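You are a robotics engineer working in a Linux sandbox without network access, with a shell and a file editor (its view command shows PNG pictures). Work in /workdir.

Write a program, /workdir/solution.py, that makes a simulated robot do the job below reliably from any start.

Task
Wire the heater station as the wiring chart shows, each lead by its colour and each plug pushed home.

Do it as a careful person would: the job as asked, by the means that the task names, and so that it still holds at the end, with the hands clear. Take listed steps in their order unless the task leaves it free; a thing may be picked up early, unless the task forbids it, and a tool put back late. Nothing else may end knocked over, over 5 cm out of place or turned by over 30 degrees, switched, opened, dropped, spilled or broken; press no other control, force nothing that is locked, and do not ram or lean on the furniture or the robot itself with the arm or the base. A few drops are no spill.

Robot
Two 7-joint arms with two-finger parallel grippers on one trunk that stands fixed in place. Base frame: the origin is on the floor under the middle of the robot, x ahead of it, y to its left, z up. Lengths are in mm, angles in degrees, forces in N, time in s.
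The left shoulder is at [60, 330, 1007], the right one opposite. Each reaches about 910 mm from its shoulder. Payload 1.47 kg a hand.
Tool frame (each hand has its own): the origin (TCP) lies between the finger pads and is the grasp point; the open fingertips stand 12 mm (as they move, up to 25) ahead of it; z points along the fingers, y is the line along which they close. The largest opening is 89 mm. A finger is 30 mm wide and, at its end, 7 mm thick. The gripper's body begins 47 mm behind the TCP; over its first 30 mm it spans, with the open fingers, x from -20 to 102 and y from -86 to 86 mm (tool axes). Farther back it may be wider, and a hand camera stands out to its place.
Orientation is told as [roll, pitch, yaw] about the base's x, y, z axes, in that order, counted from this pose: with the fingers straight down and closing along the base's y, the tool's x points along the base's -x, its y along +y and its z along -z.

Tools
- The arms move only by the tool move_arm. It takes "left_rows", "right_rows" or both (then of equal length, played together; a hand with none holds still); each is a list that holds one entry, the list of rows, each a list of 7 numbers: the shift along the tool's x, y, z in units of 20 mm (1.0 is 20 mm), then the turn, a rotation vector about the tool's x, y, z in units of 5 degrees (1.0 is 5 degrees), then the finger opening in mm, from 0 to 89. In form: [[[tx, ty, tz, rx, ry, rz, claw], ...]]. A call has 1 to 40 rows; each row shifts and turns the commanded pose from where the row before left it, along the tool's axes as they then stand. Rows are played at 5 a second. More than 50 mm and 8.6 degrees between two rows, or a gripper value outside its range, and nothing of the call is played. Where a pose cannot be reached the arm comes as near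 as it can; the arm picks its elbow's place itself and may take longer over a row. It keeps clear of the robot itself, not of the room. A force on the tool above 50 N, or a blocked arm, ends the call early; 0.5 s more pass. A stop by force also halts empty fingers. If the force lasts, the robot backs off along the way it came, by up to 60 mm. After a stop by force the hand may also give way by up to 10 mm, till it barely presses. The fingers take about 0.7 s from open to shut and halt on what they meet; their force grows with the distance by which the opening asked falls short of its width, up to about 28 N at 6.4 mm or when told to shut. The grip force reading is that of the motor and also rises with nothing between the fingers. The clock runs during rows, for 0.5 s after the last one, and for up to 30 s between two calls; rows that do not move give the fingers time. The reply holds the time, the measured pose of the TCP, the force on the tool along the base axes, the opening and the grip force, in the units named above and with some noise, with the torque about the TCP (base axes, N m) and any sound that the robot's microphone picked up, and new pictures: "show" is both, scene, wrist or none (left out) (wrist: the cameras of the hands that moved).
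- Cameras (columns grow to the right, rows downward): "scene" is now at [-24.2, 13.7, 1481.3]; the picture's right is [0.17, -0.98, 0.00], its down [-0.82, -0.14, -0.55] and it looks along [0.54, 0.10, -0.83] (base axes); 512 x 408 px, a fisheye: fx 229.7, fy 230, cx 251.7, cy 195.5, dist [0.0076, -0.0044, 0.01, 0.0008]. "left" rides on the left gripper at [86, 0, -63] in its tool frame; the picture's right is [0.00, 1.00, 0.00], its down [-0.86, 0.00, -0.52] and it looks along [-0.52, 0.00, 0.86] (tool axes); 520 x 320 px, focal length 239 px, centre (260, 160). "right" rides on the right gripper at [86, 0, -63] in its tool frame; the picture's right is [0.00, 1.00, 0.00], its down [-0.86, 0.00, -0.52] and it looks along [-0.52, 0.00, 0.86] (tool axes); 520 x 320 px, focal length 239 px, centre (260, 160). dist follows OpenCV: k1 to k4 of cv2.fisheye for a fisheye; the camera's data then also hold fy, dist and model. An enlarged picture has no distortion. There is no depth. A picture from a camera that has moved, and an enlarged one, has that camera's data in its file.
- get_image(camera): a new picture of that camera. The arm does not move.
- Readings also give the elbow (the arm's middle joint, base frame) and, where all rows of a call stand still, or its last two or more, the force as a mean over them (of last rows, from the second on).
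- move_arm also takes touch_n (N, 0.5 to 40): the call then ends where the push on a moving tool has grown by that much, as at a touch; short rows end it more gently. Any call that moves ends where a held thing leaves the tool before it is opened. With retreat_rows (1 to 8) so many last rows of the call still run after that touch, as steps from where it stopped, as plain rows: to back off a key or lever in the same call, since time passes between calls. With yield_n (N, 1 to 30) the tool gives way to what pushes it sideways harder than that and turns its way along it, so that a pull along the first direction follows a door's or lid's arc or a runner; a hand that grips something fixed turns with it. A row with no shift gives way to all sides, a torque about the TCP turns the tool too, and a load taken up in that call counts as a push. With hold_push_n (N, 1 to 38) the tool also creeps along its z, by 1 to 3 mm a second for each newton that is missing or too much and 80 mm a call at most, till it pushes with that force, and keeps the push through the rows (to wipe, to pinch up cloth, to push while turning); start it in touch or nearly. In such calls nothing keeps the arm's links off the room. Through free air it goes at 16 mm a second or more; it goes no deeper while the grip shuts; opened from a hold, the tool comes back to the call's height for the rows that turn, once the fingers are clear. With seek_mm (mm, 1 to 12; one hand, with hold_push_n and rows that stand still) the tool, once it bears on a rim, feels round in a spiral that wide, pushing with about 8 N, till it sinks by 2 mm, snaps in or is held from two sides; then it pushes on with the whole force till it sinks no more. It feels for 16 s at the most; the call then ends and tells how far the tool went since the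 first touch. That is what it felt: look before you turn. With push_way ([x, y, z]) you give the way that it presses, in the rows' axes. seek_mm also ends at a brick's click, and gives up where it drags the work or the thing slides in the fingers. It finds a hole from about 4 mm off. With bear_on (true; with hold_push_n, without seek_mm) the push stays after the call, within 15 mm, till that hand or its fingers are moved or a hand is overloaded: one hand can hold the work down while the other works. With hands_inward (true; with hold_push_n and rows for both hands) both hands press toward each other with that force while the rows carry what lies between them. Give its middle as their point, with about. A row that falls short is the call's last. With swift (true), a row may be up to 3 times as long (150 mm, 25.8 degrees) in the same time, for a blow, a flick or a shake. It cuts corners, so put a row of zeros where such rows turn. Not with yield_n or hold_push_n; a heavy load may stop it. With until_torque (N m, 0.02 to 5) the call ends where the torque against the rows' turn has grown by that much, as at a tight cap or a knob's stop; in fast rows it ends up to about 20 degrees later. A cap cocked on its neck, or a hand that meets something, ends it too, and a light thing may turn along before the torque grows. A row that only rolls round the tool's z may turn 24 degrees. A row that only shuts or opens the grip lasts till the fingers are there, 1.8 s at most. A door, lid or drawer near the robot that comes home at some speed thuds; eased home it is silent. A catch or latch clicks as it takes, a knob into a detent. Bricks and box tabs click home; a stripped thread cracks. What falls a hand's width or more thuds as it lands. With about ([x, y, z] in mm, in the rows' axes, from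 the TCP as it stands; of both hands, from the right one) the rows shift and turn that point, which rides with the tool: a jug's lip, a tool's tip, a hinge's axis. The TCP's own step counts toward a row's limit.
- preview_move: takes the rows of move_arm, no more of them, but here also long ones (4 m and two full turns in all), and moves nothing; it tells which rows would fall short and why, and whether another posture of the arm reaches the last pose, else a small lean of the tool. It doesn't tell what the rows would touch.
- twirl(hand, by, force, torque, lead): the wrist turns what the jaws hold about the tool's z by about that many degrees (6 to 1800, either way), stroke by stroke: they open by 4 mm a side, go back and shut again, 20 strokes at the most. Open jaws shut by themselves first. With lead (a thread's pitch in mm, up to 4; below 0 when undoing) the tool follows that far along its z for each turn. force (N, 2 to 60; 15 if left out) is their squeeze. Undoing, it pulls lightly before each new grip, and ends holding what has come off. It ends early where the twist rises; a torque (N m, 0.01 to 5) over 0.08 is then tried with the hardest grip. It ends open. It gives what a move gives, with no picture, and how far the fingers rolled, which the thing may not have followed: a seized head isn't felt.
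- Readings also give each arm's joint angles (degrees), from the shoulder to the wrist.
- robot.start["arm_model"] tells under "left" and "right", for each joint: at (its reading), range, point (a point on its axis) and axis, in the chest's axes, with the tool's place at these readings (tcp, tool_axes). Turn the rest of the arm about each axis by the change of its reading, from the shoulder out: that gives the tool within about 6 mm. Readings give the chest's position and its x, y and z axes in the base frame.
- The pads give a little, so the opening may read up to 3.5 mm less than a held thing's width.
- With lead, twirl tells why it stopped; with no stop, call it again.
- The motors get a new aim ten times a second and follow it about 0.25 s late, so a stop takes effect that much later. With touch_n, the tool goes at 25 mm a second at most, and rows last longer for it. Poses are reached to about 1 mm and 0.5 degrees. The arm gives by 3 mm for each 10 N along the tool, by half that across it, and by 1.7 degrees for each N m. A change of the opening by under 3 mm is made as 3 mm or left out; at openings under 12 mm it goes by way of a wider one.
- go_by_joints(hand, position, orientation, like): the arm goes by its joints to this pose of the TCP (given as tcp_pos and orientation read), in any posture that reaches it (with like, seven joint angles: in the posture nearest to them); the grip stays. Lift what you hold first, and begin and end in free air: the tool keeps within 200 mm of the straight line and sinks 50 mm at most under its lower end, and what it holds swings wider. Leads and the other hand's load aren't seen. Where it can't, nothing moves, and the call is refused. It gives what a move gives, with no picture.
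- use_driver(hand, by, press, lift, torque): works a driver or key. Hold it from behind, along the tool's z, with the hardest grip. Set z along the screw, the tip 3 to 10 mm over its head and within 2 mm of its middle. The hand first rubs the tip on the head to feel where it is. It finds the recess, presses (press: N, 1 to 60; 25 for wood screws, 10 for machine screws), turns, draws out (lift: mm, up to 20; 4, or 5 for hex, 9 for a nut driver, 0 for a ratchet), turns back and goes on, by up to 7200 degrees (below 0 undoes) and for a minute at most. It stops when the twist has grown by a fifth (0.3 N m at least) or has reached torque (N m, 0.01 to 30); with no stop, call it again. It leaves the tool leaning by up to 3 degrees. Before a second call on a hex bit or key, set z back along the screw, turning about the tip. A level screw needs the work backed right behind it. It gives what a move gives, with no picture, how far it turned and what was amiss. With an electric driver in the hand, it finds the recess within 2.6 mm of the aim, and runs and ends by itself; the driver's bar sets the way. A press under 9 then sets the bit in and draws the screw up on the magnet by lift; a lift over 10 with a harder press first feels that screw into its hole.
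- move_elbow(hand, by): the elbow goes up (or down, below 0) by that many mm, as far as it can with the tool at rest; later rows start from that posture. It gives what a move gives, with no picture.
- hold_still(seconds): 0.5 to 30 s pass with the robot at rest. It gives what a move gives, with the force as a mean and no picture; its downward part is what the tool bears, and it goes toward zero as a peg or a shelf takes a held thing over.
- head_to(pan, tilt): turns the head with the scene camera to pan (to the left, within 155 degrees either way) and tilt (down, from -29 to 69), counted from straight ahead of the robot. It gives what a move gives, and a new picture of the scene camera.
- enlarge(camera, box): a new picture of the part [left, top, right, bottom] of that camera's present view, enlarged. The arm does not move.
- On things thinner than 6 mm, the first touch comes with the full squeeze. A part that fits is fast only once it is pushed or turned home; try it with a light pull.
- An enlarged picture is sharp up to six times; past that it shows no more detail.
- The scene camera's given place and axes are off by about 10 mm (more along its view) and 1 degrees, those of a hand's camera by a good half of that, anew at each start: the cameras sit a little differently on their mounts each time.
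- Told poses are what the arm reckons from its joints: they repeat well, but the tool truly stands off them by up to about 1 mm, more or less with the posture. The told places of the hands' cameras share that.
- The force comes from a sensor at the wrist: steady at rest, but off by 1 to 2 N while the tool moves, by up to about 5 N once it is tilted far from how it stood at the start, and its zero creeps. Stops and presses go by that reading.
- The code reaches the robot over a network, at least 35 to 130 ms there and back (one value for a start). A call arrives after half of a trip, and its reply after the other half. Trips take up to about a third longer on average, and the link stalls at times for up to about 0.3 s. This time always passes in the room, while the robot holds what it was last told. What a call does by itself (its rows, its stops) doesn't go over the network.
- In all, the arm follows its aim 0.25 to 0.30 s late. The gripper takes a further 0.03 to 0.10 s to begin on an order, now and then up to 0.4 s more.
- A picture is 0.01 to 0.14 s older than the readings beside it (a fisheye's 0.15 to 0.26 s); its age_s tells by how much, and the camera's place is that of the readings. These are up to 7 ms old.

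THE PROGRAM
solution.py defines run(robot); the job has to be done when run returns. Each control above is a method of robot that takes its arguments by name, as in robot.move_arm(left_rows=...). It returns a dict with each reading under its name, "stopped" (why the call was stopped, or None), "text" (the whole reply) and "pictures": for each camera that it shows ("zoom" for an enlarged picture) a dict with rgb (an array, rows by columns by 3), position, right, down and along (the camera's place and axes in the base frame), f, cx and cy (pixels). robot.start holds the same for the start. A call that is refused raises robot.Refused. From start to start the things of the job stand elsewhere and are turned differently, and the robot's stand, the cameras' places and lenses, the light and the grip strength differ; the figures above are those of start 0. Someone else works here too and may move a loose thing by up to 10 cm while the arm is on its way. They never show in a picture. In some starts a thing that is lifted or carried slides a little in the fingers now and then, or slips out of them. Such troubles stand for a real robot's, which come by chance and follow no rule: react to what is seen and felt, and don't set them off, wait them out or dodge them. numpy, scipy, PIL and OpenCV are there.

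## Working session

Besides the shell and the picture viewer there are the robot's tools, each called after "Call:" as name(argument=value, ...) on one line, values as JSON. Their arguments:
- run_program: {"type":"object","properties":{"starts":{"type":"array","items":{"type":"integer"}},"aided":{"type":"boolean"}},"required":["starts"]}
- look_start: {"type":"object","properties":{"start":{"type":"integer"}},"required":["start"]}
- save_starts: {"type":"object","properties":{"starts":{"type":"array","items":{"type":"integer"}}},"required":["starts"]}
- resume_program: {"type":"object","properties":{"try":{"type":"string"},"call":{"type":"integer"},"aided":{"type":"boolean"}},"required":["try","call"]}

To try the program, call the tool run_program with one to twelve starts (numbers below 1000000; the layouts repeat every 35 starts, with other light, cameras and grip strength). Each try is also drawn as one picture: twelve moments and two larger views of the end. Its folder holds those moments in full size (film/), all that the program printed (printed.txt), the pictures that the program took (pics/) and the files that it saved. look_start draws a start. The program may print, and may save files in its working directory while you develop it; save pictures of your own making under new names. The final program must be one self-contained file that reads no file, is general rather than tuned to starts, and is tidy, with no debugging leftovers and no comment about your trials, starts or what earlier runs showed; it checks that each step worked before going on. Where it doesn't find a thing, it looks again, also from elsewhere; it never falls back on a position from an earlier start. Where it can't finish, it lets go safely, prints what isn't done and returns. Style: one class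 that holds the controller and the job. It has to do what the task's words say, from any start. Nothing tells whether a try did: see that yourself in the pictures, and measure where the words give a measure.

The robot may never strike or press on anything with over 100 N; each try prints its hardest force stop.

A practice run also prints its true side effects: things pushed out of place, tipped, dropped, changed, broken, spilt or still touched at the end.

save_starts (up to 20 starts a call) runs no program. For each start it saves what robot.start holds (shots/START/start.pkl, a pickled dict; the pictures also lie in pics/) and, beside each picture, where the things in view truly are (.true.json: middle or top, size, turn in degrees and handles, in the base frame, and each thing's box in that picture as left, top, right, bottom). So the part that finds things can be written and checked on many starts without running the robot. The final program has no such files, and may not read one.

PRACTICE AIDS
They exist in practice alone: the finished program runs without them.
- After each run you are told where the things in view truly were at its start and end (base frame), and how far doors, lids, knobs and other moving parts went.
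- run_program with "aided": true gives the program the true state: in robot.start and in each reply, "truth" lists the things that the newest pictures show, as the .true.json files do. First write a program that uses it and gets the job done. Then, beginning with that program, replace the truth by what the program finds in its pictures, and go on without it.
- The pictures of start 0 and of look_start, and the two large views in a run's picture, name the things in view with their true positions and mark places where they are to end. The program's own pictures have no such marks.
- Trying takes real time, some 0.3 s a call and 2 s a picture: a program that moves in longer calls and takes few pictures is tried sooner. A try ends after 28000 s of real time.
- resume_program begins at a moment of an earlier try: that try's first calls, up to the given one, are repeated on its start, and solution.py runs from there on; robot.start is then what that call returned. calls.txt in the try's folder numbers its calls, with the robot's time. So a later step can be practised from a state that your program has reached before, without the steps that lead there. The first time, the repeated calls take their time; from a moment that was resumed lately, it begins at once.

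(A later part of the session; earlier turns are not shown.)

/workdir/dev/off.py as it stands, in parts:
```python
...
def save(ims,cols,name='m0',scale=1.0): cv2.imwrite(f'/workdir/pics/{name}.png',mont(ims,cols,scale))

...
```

Call:
run_program(starts=[601,638,675,712,749,786,823,860,897,934,971,1008], aided=false)

```text
start 601: the program ran to its end; ended at 1045 s after 591 calls; force stops 0; side effects: none; picture: runs/030_start601/film.png
truly, at the start (base frame, mm): red lead middle [573.0, 231.0, 754.0]; red plug middle [575.0, 368.0, 757.0], turned 42.0 degrees; red plug middle [573.0, 94.0, 757.0], turned 134.0 degrees; white lead middle [530.0, 231.0, 754.0]; white plug middle [532.0, 368.0, 757.0], turned 42.0 degrees; white plug middle [530.0, 94.0, 757.0], turned 134.0 degrees; green lead middle [487.0, 231.0, 754.0]; green plug middle [489.0, 370.0, 757.0], turned 60.0 degrees; green plug middle [487.0, 92.0, 757.0], turned 118.0 degrees; yellow lead middle [563.0, -129.0, 754.0]; yellow plug middle [566.0, 8.0, 757.0], turned 23.0 degrees; yellow plug middle [565.0, -266.0, 757.0], turned 150.0 degrees; blue lead middle [505.0, -129.0, 754.0]; blue plug middle [508.0, 8.0, 757.0], turned 23.0 degrees; blue plug middle [507.0, -265.0, 757.0], turned 150.0 degrees; power supply middle [694.0, 200.0, 771.0], turned -90.0 degrees
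truly, at the end (base frame, mm): red lead middle [670.0, 143.0, 880.0]; red plug middle [666.0, 108.0, 803.0], turned -159.0 degrees; red plug middle [666.0, 180.0, 803.0], turned 40.0 degrees; white lead middle [672.0, 270.0, 878.0]; white plug middle [666.0, 220.0, 803.0], turned 20.0 degrees; green lead middle [722.0, -9.0, 843.0]; green plug middle [748.0, -87.0, 801.0], turned 153.0 degrees; green plug middle [666.0, 69.0, 801.0], turned 11.0 degrees; yellow lead middle [675.0, -27.0, 880.0]; yellow plug middle [661.0, -86.0, 803.0], turned 160.0 degrees; yellow plug middle [665.0, 31.0, 803.0], turned -1.0 degrees; blue lead middle [661.0, -111.0, 857.0]; blue plug middle [665.0, -6.0, 803.0], turned 180.0 degrees; blue plug middle [664.0, -214.0, 803.0], turned 30.0 degrees; jar warmer middle [695.0, 326.0, 773.0], turned -90.0 degrees
All five leads are wired as the chart shows.

start 638: the program ran to its end; ended at 977 s after 566 calls; force stops 0; side effects: none; picture: runs/030_start638/film.png
truly, at the start (base frame, mm): red lead middle [629.0, 94.0, 754.0]; red plug middle [631.0, 231.0, 757.0], turned 42.0 degrees; red plug middle [630.0, -42.0, 757.0], turned 134.0 degrees; white lead middle [586.0, 94.0, 754.0]; white plug middle [588.0, 231.0, 757.0], turned 42.0 degrees; white plug middle [587.0, -42.0, 757.0], turned 134.0 degrees; green lead middle [543.0, 95.0, 754.0]; green plug middle [545.0, 234.0, 757.0], turned 60.0 degrees; green plug middle [544.0, -44.0, 757.0], turned 118.0 degrees; yellow lead middle [620.0, -266.0, 754.0]; yellow plug middle [623.0, -129.0, 757.0], turned 23.0 degrees; yellow plug middle [622.0, -402.0, 757.0], turned 150.0 degrees; blue lead middle [562.0, -265.0, 754.0]; blue plug middle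 [565.0, -129.0, 757.0], turned 23.0 degrees; blue plug middle [564.0, -402.0, 757.0], turned 150.0 degrees; jar warmer middle [751.0, 189.0, 773.0], turned -90.0 degrees
truly, at the end (base frame, mm): red lead middle [731.0, 6.0, 879.0]; red plug middle [722.0, -29.0, 803.0], turned -159.0 degrees; red plug middle [723.0, 44.0, 803.0], turned 10.0 degrees; white lead middle [731.0, 133.0, 878.0]; white plug middle [723.0, 174.0, 803.0], turned -179.0 degrees; white plug middle [723.0, 84.0, 803.0], turned 21.0 degrees; green lead middle [779.0, -146.0, 842.0]; green plug middle [805.0, -223.0, 801.0], turned 152.0 degrees; green plug middle [722.0, -67.0, 801.0], turned 10.0 degrees; yellow lead middle [731.0, -163.0, 880.0]; yellow plug middle [718.0, -223.0, 803.0], turned 160.0 degrees; yellow plug middle [722.0, -105.0, 803.0], turned 0.0 degrees; blue lead middle [718.0, -247.0, 857.0]; blue plug middle [722.0, -143.0, 803.0], turned -179.0 degrees; blue plug middle [721.0, -351.0, 803.0], turned 20.0 degrees
All five leads are wired as the chart shows.

start 675: the program ran to its end; ended at 1112 s after 696 calls; force stops 0; side effects: none; picture: runs/030_start675/film.png
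truly, at the start (base frame, mm): red lead middle [574.0, 223.0, 754.0]; red plug middle [574.0, 360.0, 757.0], turned 43.0 degrees; red plug middle [576.0, 86.0, 757.0], turned 135.0 degrees; white lead middle [531.0, 223.0, 754.0]; white plug middle [531.0, 360.0, 757.0], turned 43.0 degrees; white plug middle [533.0, 86.0, 757.0], turned 135.0 degrees; green lead middle [488.0, 223.0, 754.0]; green plug middle [488.0, 362.0, 757.0], turned 61.0 degrees; green plug middle [490.0, 84.0, 757.0], turned 119.0 degrees; yellow lead middle [568.0, -137.0, 754.0]; yellow plug middle [570.0, 0.0, 757.0], turned 24.0 degrees; yellow plug middle [572.0, -274.0, 757.0], turned 150.0 degrees; blue lead middle [510.0, -137.0, 754.0]; blue plug middle [512.0, -1.0, 757.0], turned 24.0 degrees; blue plug middle [514.0, -274.0, 757.0], turned 150.0 degrees; coil stand middle [658.0, -121.0, 796.0], turned -90.0 degrees
truly, at the end (base frame, mm): red lead middle [676.0, 135.0, 879.0]; red plug middle [668.0, 101.0, 803.0], turned -158.0 degrees; red plug middle [668.0, 173.0, 803.0], turned 20.0 degrees; white lead middle [672.0, 263.0, 878.0]; white plug middle [667.0, 214.0, 803.0], turned 19.0 degrees; green lead middle [726.0, -14.0, 846.0]; green plug middle [752.0, -93.0, 801.0], turned 153.0 degrees; green plug middle [669.0, 63.0, 801.0], turned 11.0 degrees; yellow lead middle [679.0, -31.0, 872.0]; yellow plug middle [666.0, -93.0, 803.0], turned 160.0 degrees; yellow plug middle [669.0, 25.0, 803.0], turned -11.0 degrees; blue lead middle [668.0, -116.0, 862.0]; blue plug middle [669.0, -13.0, 803.0], turned 180.0 degrees; blue plug middle [670.0, -221.0, 803.0], turned 30.0 degrees
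All five leads are wired as the chart shows.

start 712: the program ran to its end; ended at 992 s after 575 calls; force stops 0; side effects: none; picture: runs/030_start712/film.png
truly, at the start (base frame, mm): red lead middle [572.0, 211.0, 754.0]; red plug middle [573.0, 348.0, 757.0], turned 43.0 degrees; red plug middle [574.0, 75.0, 757.0], turned 135.0 degrees; white lead middle [529.0, 211.0, 754.0]; white plug middle [530.0, 348.0, 757.0], turned 43.0 degrees; white plug middle [531.0, 74.0, 757.0], turned 135.0 degrees; green lead middle [486.0, 211.0, 754.0]; green plug middle [487.0, 350.0, 757.0], turned 60.0 degrees; green plug middle [488.0, 72.0, 757.0], turned 119.0 degrees; yellow lead middle [565.0, -149.0, 754.0]; yellow plug middle [567.0, -12.0, 757.0], turned 24.0 degrees; yellow plug middle [568.0, -285.0, 757.0], turned 150.0 degrees; blue lead middle [507.0, -149.0, 754.0]; blue plug middle [509.0, -12.0, 757.0], turned 24.0 degrees; blue plug middle [510.0, -286.0, 757.0], turned 150.0 degrees; jar warmer middle [693.0, 307.0, 773.0], turned -90.0 degrees
truly, at the end (base frame, mm): red lead middle [671.0, 124.0, 880.0]; red plug middle [666.0, 89.0, 803.0], turned -159.0 degrees; red plug middle [666.0, 162.0, 803.0], turned 41.0 degrees; white lead middle [671.0, 251.0, 878.0]; white plug middle [666.0, 201.0, 803.0], turned 20.0 degrees; green lead middle [723.0, -27.0, 843.0]; green plug middle [750.0, -105.0, 801.0], turned 153.0 degrees; green plug middle [666.0, 51.0, 801.0], turned 11.0 degrees; yellow lead middle [675.0, -45.0, 880.0]; yellow plug middle [663.0, -105.0, 803.0], turned 159.0 degrees; yellow plug middle [667.0, 13.0, 803.0], turned 0.0 degrees; blue lead middle [663.0, -129.0, 857.0]; blue plug middle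 [666.0, -25.0, 803.0], turned -180.0 degrees; blue plug middle [668.0, -233.0, 803.0], turned 31.0 degrees
All five leads are wired as the chart shows.

start 749: the program ran to its end; ended at 1011 s after 562 calls; force stops 0; side effects: none; picture: runs/030_start749/film.png
truly, at the start (base frame, mm): red lead middle [569.0, 295.0, 754.0]; red plug middle [569.0, 432.0, 757.0], turned 43.0 degrees; red plug middle [572.0, 159.0, 757.0], turned 135.0 degrees; white lead middle [526.0, 295.0, 754.0]; white plug middle [526.0, 432.0, 757.0], turned 43.0 degrees; white plug middle [529.0, 158.0, 757.0], turned 135.0 degrees; green lead middle [483.0, 294.0, 754.0]; green plug middle [482.0, 433.0, 757.0], turned 61.0 degrees; green plug middle [486.0, 155.0, 757.0], turned 119.0 degrees; yellow lead middle [565.0, -65.0, 754.0]; yellow plug middle [566.0, 72.0, 757.0], turned 25.0 degrees; yellow plug middle [569.0, -201.0, 757.0], turned 151.0 degrees; blue lead middle [507.0, -65.0, 754.0]; blue plug middle [508.0, 71.0, 757.0], turned 25.0 degrees; blue plug middle [511.0, -202.0, 757.0], turned 151.0 degrees; coil stand middle [654.0, -49.0, 796.0], turned -89.0 degrees
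truly, at the end (base frame, mm): red lead middle [666.0, 210.0, 880.0]; red plug middle [664.0, 174.0, 803.0], turned -159.0 degrees; red plug middle [663.0, 246.0, 803.0], turned 41.0 degrees; white lead middle [670.0, 328.0, 877.0]; white plug middle [662.0, 287.0, 803.0], turned 9.0 degrees; green lead middle [723.0, 71.0, 837.0]; green plug middle [664.0, 135.0, 801.0], turned -130.0 degrees; green plug middle [749.0, -19.0, 801.0], turned 64.0 degrees; yellow lead middle [674.0, 40.0, 880.0]; yellow plug middle [662.0, -20.0, 803.0], turned 159.0 degrees; yellow plug middle [665.0, 97.0, 803.0], turned -1.0 degrees; blue lead middle [662.0, -45.0, 858.0]; blue plug middle [665.0, 60.0, 803.0], turned 171.0 degrees; blue plug middle [669.0, -148.0, 803.0], turned 29.0 degrees; jar warmer middle [689.0, 392.0, 773.0], turned -89.0 degrees
All five leads are wired as the chart shows.

start 786: the program ran to its end; ended at 1049 s after 558 calls; force stops 0; side effects: none; picture: runs/030_start786/film.png
truly, at the start (base frame, mm): red lead middle [573.0, 230.0, 754.0]; red plug middle [572.0, 367.0, 757.0], turned 44.0 degrees; red plug middle [576.0, 93.0, 757.0], turned 136.0 degrees; white lead middle [530.0, 229.0, 754.0]; white plug middle [529.0, 366.0, 757.0], turned 44.0 degrees; white plug middle [533.0, 92.0, 757.0], turned 136.0 degrees; green lead middle [487.0, 228.0, 754.0]; green plug middle [486.0, 367.0, 757.0], turned 61.0 degrees; green plug middle [490.0, 89.0, 757.0], turned 119.0 degrees; yellow lead middle [571.0, -130.0, 754.0]; yellow plug middle [571.0, 6.0, 757.0], turned 25.0 degrees; yellow plug middle [576.0, -267.0, 757.0], turned 151.0 degrees; blue lead middle [513.0, -131.0, 754.0]; blue plug middle [513.0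, 5.0, 757.0], turned 25.0 degrees; blue plug middle [518.0, -268.0, 757.0], turned 151.0 degrees; coil stand middle [660.0, -114.0, 796.0], turned -89.0 degrees
truly, at the end (base frame, mm): red lead middle [675.0, 144.0, 879.0]; red plug middle [668.0, 109.0, 803.0], turned -159.0 degrees; red plug middle [667.0, 181.0, 803.0], turned 21.0 degrees; white lead middle [671.0, 270.0, 878.0]; white plug middle [666.0, 221.0, 803.0], turned 21.0 degrees; green lead middle [728.0, -6.0, 844.0]; green plug middle [755.0, -84.0, 801.0], turned 153.0 degrees; green plug middle [668.0, 70.0, 801.0], turned 11.0 degrees; yellow lead middle [679.0, -25.0, 880.0]; yellow plug middle [667.0, -85.0, 803.0], turned 159.0 degrees; yellow plug middle [669.0, 33.0, 803.0], turned -1.0 degrees; blue lead middle [668.0, -110.0, 857.0]; blue plug middle [669.0, -5.0, 803.0], turned 180.0 degrees; blue plug middle [674.0, -213.0, 803.0], turned 30.0 degrees; jar warmer middle [692.0, 327.0, 773.0], turned -89.0 degrees
All five leads are wired as the chart shows.

start 823: the program ran to its end; ended at 1021 s after 563 calls; force stops 0; side effects: none; picture: runs/030_start823/film.png
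truly, at the start (base frame, mm): red lead middle [569.0, 209.0, 754.0]; red plug middle [569.0, 346.0, 757.0], turned 43.0 degrees; red plug middle [571.0, 73.0, 757.0], turned 135.0 degrees; white lead middle [526.0, 209.0, 754.0]; white plug middle [526.0, 346.0, 757.0], turned 43.0 degrees; white plug middle [528.0, 72.0, 757.0], turned 135.0 degrees; green lead middle [483.0, 209.0, 754.0]; green plug middle [483.0, 348.0, 757.0], turned 61.0 degrees; green plug middle [485.0, 70.0, 757.0], turned 119.0 degrees; yellow lead middle [563.0, -151.0, 754.0]; yellow plug middle [565.0, -14.0, 757.0], turned 24.0 degrees; yellow plug middle [567.0, -288.0, 757.0], turned 150.0 degrees; blue lead middle [505.0, -151.0, 754.0]; blue plug middle [507.0, -14.0, 757.0], turned 24.0 degrees; blue plug middle [509.0, -288.0, 757.0], turned 150.0 degrees; power supply middle [690.0, 180.0, 771.0], turned -90.0 degrees
truly, at the end (base frame, mm): red lead middle [669.0, 122.0, 879.0]; red plug middle [663.0, 87.0, 803.0], turned -159.0 degrees; red plug middle [663.0, 160.0, 803.0], turned 41.0 degrees; white lead middle [669.0, 241.0, 878.0]; white plug middle [662.0, 200.0, 803.0], turned 20.0 degrees; green lead middle [721.0, -29.0, 844.0]; green plug middle [748.0, -106.0, 801.0], turned 153.0 degrees; green plug middle [664.0, 49.0, 801.0], turned 10.0 degrees; yellow lead middle [673.0, -47.0, 880.0]; yellow plug middle [661.0, -107.0, 803.0], turned 159.0 degrees; yellow plug middle [664.0, 11.0, 803.0], turned -1.0 degrees; blue lead middle [661.0, -131.0, 858.0]; blue plug middle [664.0, -27.0, 803.0], turned 180.0 degrees; blue plug middle [666.0, -235.0, 803.0], turned 31.0 degrees; jar warmer middle [689.0, 305.0, 773.0], turned -90.0 degrees
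All five leads are wired as the chart shows.

start 860: the program ran to its end; ended at 1009 s after 568 calls; force stops 0; side effects: none; picture: runs/030_start860/film.png
truly, at the start (base frame, mm): red lead middle [587.0, 281.0, 754.0]; red plug middle [590.0, 418.0, 757.0], turned 42.0 degrees; red plug middle [588.0, 145.0, 757.0], turned 134.0 degrees; white lead middle [544.0, 282.0, 754.0]; white plug middle [547.0, 418.0, 757.0], turned 42.0 degrees; white plug middle [545.0, 145.0, 757.0], turned 134.0 degrees; green lead middle [501.0, 282.0, 754.0]; green plug middle [504.0, 421.0, 757.0], turned 60.0 degrees; green plug middle [502.0, 143.0, 757.0], turned 118.0 degrees; yellow lead middle [577.0, -79.0, 754.0]; yellow plug middle [580.0, 58.0, 757.0], turned 23.0 degrees; yellow plug middle [579.0, -215.0, 757.0], turned 150.0 degrees; blue lead middle [519.0, -78.0, 754.0]; blue plug middle [522.0, 58.0, 757.0], turned 23.0 degrees; blue plug middle [521.0, -215.0, 757.0], turned 150.0 degrees; jar warmer middle [709.0, 376.0, 773.0], turned -90.0 degrees
truly, at the end (base frame, mm): red lead middle [688.0, 193.0, 879.0]; red plug middle [680.0, 158.0, 803.0], turned -159.0 degrees; red plug middle [681.0, 231.0, 803.0], turned 21.0 degrees; white lead middle [688.0, 320.0, 878.0]; white plug middle [681.0, 271.0, 803.0], turned 20.0 degrees; green lead middle [737.0, 42.0, 845.0]; green plug middle [762.0, -37.0, 801.0], turned 152.0 degrees; green plug middle [680.0, 120.0, 801.0], turned 10.0 degrees; yellow lead middle [689.0, 24.0, 880.0]; yellow plug middle [675.0, -36.0, 803.0], turned 158.0 degrees; yellow plug middle [680.0, 82.0, 803.0], turned -1.0 degrees; blue lead middle [675.0, -60.0, 857.0]; blue plug middle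 [679.0, 44.0, 803.0], turned -180.0 degrees; blue plug middle [678.0, -164.0, 803.0], turned 31.0 degrees
All five leads are wired as the chart shows.

start 897: the program ran to its end; ended at 1003 s after 564 calls; force stops 0; side effects: none; picture: runs/030_start897/film.png
truly, at the start (base frame, mm): red lead middle [579.0, 219.0, 754.0]; red plug middle [580.0, 356.0, 757.0], turned 43.0 degrees; red plug middle [581.0, 82.0, 757.0], turned 135.0 degrees; white lead middle [536.0, 219.0, 754.0]; white plug middle [537.0, 355.0, 757.0], turned 43.0 degrees; white plug middle [538.0, 82.0, 757.0], turned 135.0 degrees; green lead middle [493.0, 218.0, 754.0]; green plug middle [494.0, 357.0, 757.0], turned 60.0 degrees; green plug middle [495.0, 79.0, 757.0], turned 119.0 degrees; yellow lead middle [573.0, -141.0, 754.0]; yellow plug middle [575.0, -4.0, 757.0], turned 24.0 degrees; yellow plug middle [576.0, -278.0, 757.0], turned 150.0 degrees; blue lead middle [515.0, -142.0, 754.0]; blue plug middle [517.0, -5.0, 757.0], turned 24.0 degrees; blue plug middle [518.0, -278.0, 757.0], turned 150.0 degrees; coil stand middle [663.0, -126.0, 796.0], turned -90.0 degrees
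truly, at the end (base frame, mm): red lead middle [682.0, 131.0, 879.0]; red plug middle [673.0, 97.0, 803.0], turned -159.0 degrees; red plug middle [673.0, 169.0, 803.0], turned 20.0 degrees; white lead middle [678.0, 258.0, 878.0]; white plug middle [673.0, 209.0, 803.0], turned 20.0 degrees; green lead middle [731.0, -17.0, 848.0]; green plug middle [758.0, -97.0, 801.0], turned 163.0 degrees; green plug middle [674.0, 58.0, 801.0], turned 13.0 degrees; yellow lead middle [684.0, -37.0, 880.0]; yellow plug middle [671.0, -97.0, 803.0], turned 160.0 degrees; yellow plug middle [674.0, 20.0, 803.0], turned -1.0 degrees; blue lead middle [671.0, -122.0, 857.0]; blue plug middle [674.0, -17.0, 803.0], turned 180.0 degrees; blue plug middle [676.0, -225.0, 803.0], turned 30.0 degrees
All five leads are wired as the chart shows.

start 934: the program ran to its end; ended at 989 s after 558 calls; force stops 0; side effects: none; picture: runs/030_start934/film.png
truly, at the start (base frame, mm): red lead middle [581.0, 180.0, 754.0]; red plug middle [582.0, 317.0, 757.0], turned 43.0 degrees; red plug middle [582.0, 43.0, 757.0], turned 135.0 degrees; white lead middle [538.0, 180.0, 754.0]; white plug middle [539.0, 317.0, 757.0], turned 43.0 degrees; white plug middle [539.0, 43.0, 757.0], turned 135.0 degrees; green lead middle [495.0, 180.0, 754.0]; green plug middle [496.0, 319.0, 757.0], turned 60.0 degrees; green plug middle [496.0, 41.0, 757.0], turned 118.0 degrees; yellow lead middle [573.0, -180.0, 754.0]; yellow plug middle [575.0, -43.0, 757.0], turned 24.0 degrees; yellow plug middle [576.0, -317.0, 757.0], turned 150.0 degrees; blue lead middle [515.0, -180.0, 754.0]; blue plug middle [517.0, -43.0, 757.0], turned 24.0 degrees; blue plug middle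 [518.0, -317.0, 757.0], turned 150.0 degrees; power supply middle [702.0, 150.0, 771.0], turned -90.0 degrees
truly, at the end (base frame, mm): red lead middle [682.0, 93.0, 879.0]; red plug middle [675.0, 57.0, 803.0], turned -159.0 degrees; red plug middle [675.0, 130.0, 803.0], turned 19.0 degrees; white lead middle [683.0, 221.0, 878.0]; white plug middle [676.0, 261.0, 803.0], turned -170.0 degrees; white plug middle [676.0, 170.0, 803.0], turned 21.0 degrees; green lead middle [731.0, -60.0, 843.0]; green plug middle [758.0, -137.0, 801.0], turned 152.0 degrees; green plug middle [675.0, 19.0, 801.0], turned 10.0 degrees; yellow lead middle [684.0, -77.0, 880.0]; yellow plug middle [671.0, -137.0, 803.0], turned 158.0 degrees; yellow plug middle [675.0, -19.0, 803.0], turned -1.0 degrees; blue lead middle [671.0, -161.0, 857.0]; blue plug middle [674.0, -57.0, 803.0], turned 179.0 degrees; blue plug middle [675.0, -265.0, 803.0], turned 30.0 degrees
All five leads are wired as the chart shows.

start 971: the program ran to its end; ended at 995 s after 567 calls; force stops 0; side effects: none; picture: runs/030_start971/film.png
truly, at the start (base frame, mm): red lead middle [589.0, 231.0, 754.0]; red plug middle [590.0, 368.0, 757.0], turned 43.0 degrees; red plug middle [591.0, 95.0, 757.0], turned 135.0 degrees; white lead middle [546.0, 231.0, 754.0]; white plug middle [547.0, 368.0, 757.0], turned 43.0 degrees; white plug middle [548.0, 95.0, 757.0], turned 135.0 degrees; green lead middle [503.0, 231.0, 754.0]; green plug middle [504.0, 370.0, 757.0], turned 60.0 degrees; green plug middle [505.0, 92.0, 757.0], turned 119.0 degrees; yellow lead middle [581.0, -129.0, 754.0]; yellow plug middle [584.0, 8.0, 757.0], turned 24.0 degrees; yellow plug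 middle [585.0, -265.0, 757.0], turned 150.0 degrees; blue lead middle [523.0, -129.0, 754.0]; blue plug middle [526.0, 8.0, 757.0], turned 24.0 degrees; blue plug middle [527.0, -265.0, 757.0], turned 150.0 degrees; coil stand middle [671.0, -113.0, 796.0], turned -90.0 degrees
truly, at the end (base frame, mm): red lead middle [692.0, 142.0, 878.0]; red plug middle [683.0, 109.0, 803.0], turned 172.0 degrees; red plug middle [683.0, 181.0, 803.0], turned 10.0 degrees; white lead middle [689.0, 271.0, 878.0]; white plug middle [683.0, 221.0, 803.0], turned 21.0 degrees; green lead middle [741.0, -6.0, 846.0]; green plug middle [766.0, -85.0, 801.0], turned 153.0 degrees; green plug middle [683.0, 70.0, 801.0], turned 9.0 degrees; yellow lead middle [692.0, -25.0, 880.0]; yellow plug middle [679.0, -85.0, 803.0], turned 160.0 degrees; yellow plug middle [683.0, 33.0, 803.0], turned 0.0 degrees; blue lead middle [679.0, -110.0, 857.0]; blue plug middle [683.0, -5.0, 803.0], turned 180.0 degrees; blue plug middle [684.0, -213.0, 803.0], turned 30.0 degrees
All five leads are wired as the chart shows.

start 1008: the program ran to its end; ended at 982 s after 562 calls; force stops 0; side effects: none; picture: runs/030_start1008/film.png
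truly, at the start (base frame, mm): red lead middle [582.0, 145.0, 754.0]; red plug middle [584.0, 282.0, 757.0], turned 45.0 degrees; red plug middle [584.0, 8.0, 757.0], turned 132.0 degrees; white lead middle [539.0, 145.0, 754.0]; white plug middle [541.0, 282.0, 757.0], turned 45.0 degrees; white plug middle [541.0, 8.0, 757.0], turned 132.0 degrees; green lead middle [496.0, 145.0, 754.0]; green plug middle [498.0, 284.0, 757.0], turned 60.0 degrees; green plug middle [498.0, 6.0, 757.0], turned 118.0 degrees; yellow lead middle [574.0, -215.0, 754.0]; yellow plug middle [577.0, -78.0, 757.0], turned 27.0 degrees; yellow plug middle [577.0, -352.0, 757.0], turned 148.0 degrees; blue lead middle [516.0, -215.0, 754.0]; blue plug middle [519.0, -78.0, 757.0], turned 27.0 degrees; blue plug middle [519.0, -352.0, 757.0], turned 148.0 degrees; coil stand middle [664.0, -200.0, 796.0], turned -90.0 degrees
truly, at the end (base frame, mm): red lead middle [685.0, 56.0, 878.0]; red plug middle [676.0, 22.0, 803.0], turned 170.0 degrees; red plug middle [676.0, 95.0, 803.0], turned 11.0 degrees; white lead middle [684.0, 185.0, 877.0]; white plug middle [676.0, 225.0, 803.0], turned -169.0 degrees; white plug middle [676.0, 135.0, 803.0], turned 21.0 degrees; green lead middle [733.0, -94.0, 843.0]; green plug middle [759.0, -171.0, 801.0], turned 152.0 degrees; green plug middle [676.0, -16.0, 801.0], turned 10.0 degrees; yellow lead middle [685.0, -112.0, 880.0]; yellow plug middle [673.0, -171.0, 803.0], turned 160.0 degrees; blue lead middle [672.0, -196.0, 857.0]; blue plug middle [676.0, -92.0, 803.0], turned -179.0 degrees; blue plug middle [676.0, -300.0, 803.0], turned 30.0 degrees
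All five leads are wired as the chart shows.
```

```bash
cd /workdir && cat dev/ends.py; ls runs/030_start601; for d in runs/030_*; do python dev/ends.py $(basename $d) >/dev/null 2>&1; done; ls /tmp/end_030*; head -20 runs/030_start675/calls.txt | cut -c1-220
```

```text
import sys,glob,os,json
from PIL import Image, ImageDraw
def last(run,n=6):
    fs=sorted(glob.glob(f'runs/{run}/pics/*_zoom.png'),key=lambda f:int(os.path.basename(f).split('_')[0]))
    return fs[-n:]
for run in sys.argv[1:]:
    fs=last(run)
    ims=[Image.open(f) for f in fs]
    print(run,[i.size for i in ims])
    w=max(i.size[0] for i in ims);h=max(i.size[1] for i in ims)
    s=min(1,520/w)
    W,H=int(w*s),int(h*s)
    o=Image.new('RGB',(W*3,H*2))
    for k,i in enumerate(ims):
        o.paste(i.resize((int(i.size[0]*s),int(i.size[1]*s))),(W*(k%3),H*(k//3)))
    ImageDraw.Draw(o).text((4,4),run,fill=(255,255,0))
    o.save(f'/tmp/end_{run}.png')
calls.txt
film
film.png
pics
printed.txt
solution.py
/tmp/end_030_start1008.png
/tmp/end_030_start601.png
/tmp/end_030_start638.png
/tmp/end_030_start675.png
/tmp/end_030_start712.png
/tmp/end_030_start749.png
/tmp/end_030_start786.png
/tmp/end_030_start823.png
/tmp/end_030_start860.png
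/tmp/end_030_start897.png
/tmp/end_030_start934.png
/tmp/end_030_start971.png
1 1.5 s go_by_joints
2 1.6 s enlarge
3 4.1 s enlarge
4 7.1 s enlarge
5 16.2 s go_by_joints
6 16.3 s enlarge
7 19.5 s enlarge
8 22.2 s enlarge
9 30.7 s go_by_joints
10 32.9 s go_by_joints
11 32.9 s enlarge
12 38.7 s go_by_joints
13 38.8 s enlarge
14 42.1 s go_by_joints
15 42.2 s enlarge
16 48.4 s go_by_joints
17 50.4 s go_by_joints
18 50.5 s enlarge
19 56.0 s go_by_joints
20 56.1 s enlarge
```

View /workdir/runs/030_start675/film.png

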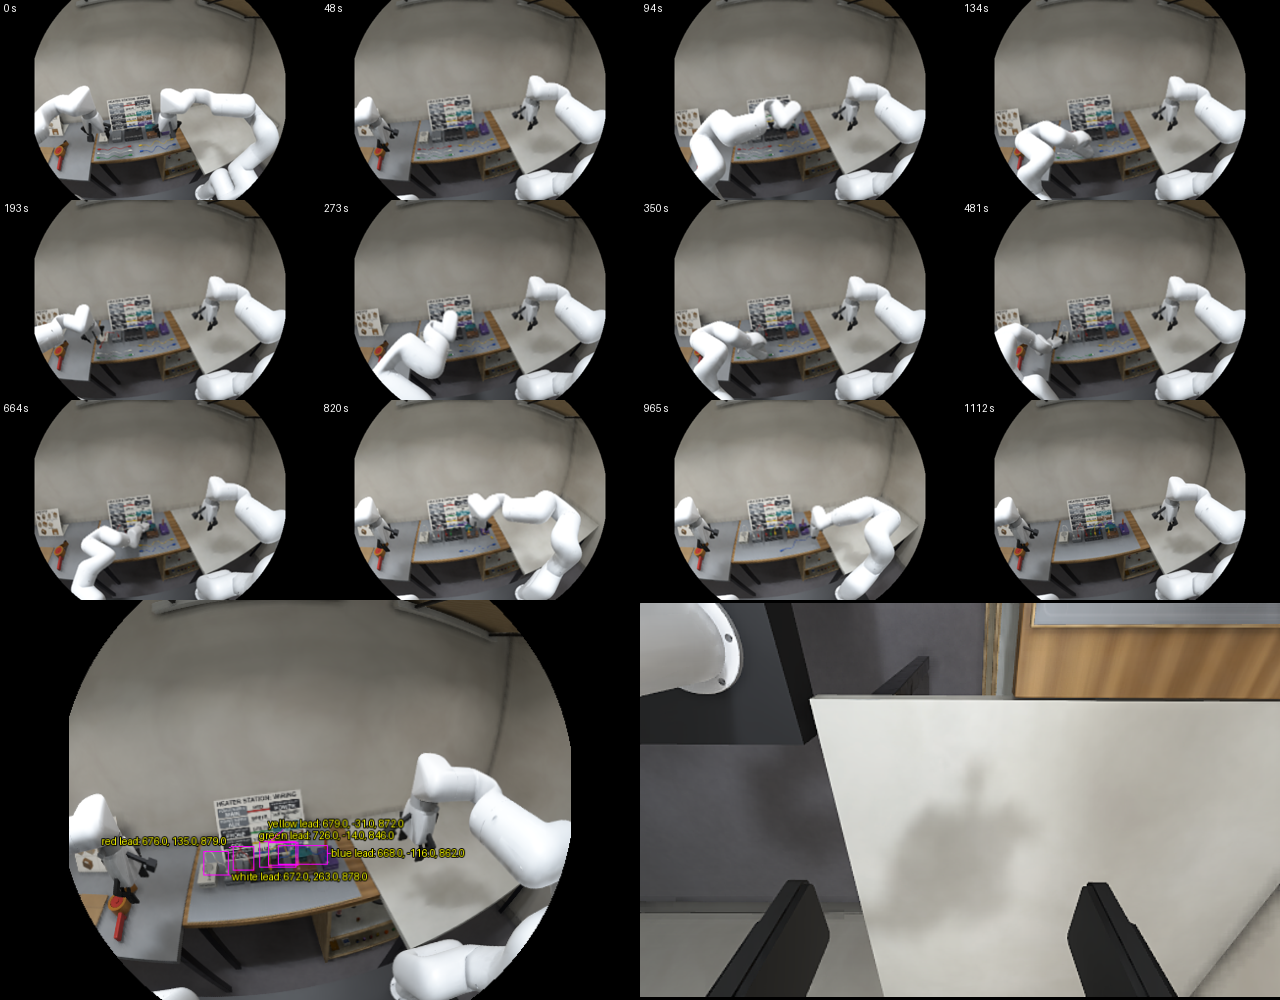

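```bash
cd /workdir && python - <<'E'
from PIL import Image
import glob
S=[601,638,675,712,749,786,823,860,897,934,971,1008]
for k in range(0,12,2):
    ims=[Image.open(f'/tmp/end_030_start{s}.png') for s in S[k:k+2]]
    o=Image.new('RGB',(ims[0].size[0],sum(i.size[1] for i in ims)))
    y=0
    for i in ims: o.paste(i,(0,y)); y+=i.size[1]
    o.save(f'/tmp/pair{k//2}.png'); print(o.size)
E
for d in runs/030_*; do echo $d $(awk '{print $4}' $d/calls.txt | sort | uniq -c | tr '\n' ' '); done; sed -n 60,110p runs/030_start675/calls.txt | cut -c1-200
```

```text
(1560, 1280)
(1560, 1280)
(1560, 1280)
(1560, 1280)
(1560, 1280)
(1560, 1280)
runs/030_start1008 79 enlarge 40 get_image 99 go_by_joints 334 move_arm 10 preview_move
runs/030_start601 79 enlarge 40 get_image 97 go_by_joints 365 move_arm 10 preview_move
runs/030_start638 79 enlarge 40 get_image 101 go_by_joints 336 move_arm 10 preview_move
runs/030_start675 79 enlarge 40 get_image 97 go_by_joints 470 move_arm 10 preview_move
runs/030_start712 79 enlarge 40 get_image 97 go_by_joints 349 move_arm 10 preview_move
runs/030_start749 80 enlarge 40 get_image 98 go_by_joints 333 move_arm 10 preview_move
runs/030_start786 79 enlarge 40 get_image 97 go_by_joints 332 move_arm 10 preview_move
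runs/030_start823 79 enlarge 40 get_image 97 go_by_joints 337 move_arm 10 preview_move
runs/030_start860 79 enlarge 40 get_image 98 go_by_joints 341 move_arm 10 preview_move
runs/030_start897 79 enlarge 40 get_image 97 go_by_joints 338 move_arm 10 preview_move
runs/030_start934 79 enlarge 40 get_image 97 go_by_joints 332 move_arm 10 preview_move
runs/030_start971 79 enlarge 40 get_image 97 go_by_joints 341 move_arm 10 preview_move
60 129.3 s move_arm
61 130.1 s move_arm
62 130.9 s move_arm
63 131.7 s move_arm
64 132.4 s move_arm
65 133.2 s move_arm
66 134.0 s move_arm
67 134.8 s move_arm
68 135.8 s move_arm
69 136.6 s move_arm
70 137.3 s move_arm
71 138.1 s move_arm
72 138.9 s move_arm
73 139.7 s move_arm
74 140.5 s move_arm
75 141.3 s move_arm
76 142.1 s move_arm
77 142.9 s move_arm
78 143.7 s move_arm
79 144.5 s move_arm
80 145.3 s move_arm
81 146.1 s move_arm
82 146.8 s move_arm
83 147.7 s move_arm
84 148.4 s move_arm
85 149.2 s move_arm
86 150.0 s move_arm
87 150.8 s move_arm
88 151.6 s move_arm
89 152.4 s move_arm
90 153.2 s move_arm
91 154.8 s move_arm
92 157.2 s move_arm
93 163.2 s move_arm
94 165.2 s move_arm
95 168.5 s go_by_joints
96 168.6 s get_image
97 171.2 s go_by_joints
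98 171.3 s get_image
99 175.3 s go_by_joints
100 175.3 s get_image
101 181.6 s go_by_joints
102 181.7 s get_image
103 187.2 s go_by_joints
104 187.2 s enlarge
105 193.4 s go_by_joints
106 193.5 s enlarge
107 197.6 s go_by_joints
108 197.7 s enlarge
109 201.4 s move_arm
110 203.8 s go_by_joints
```

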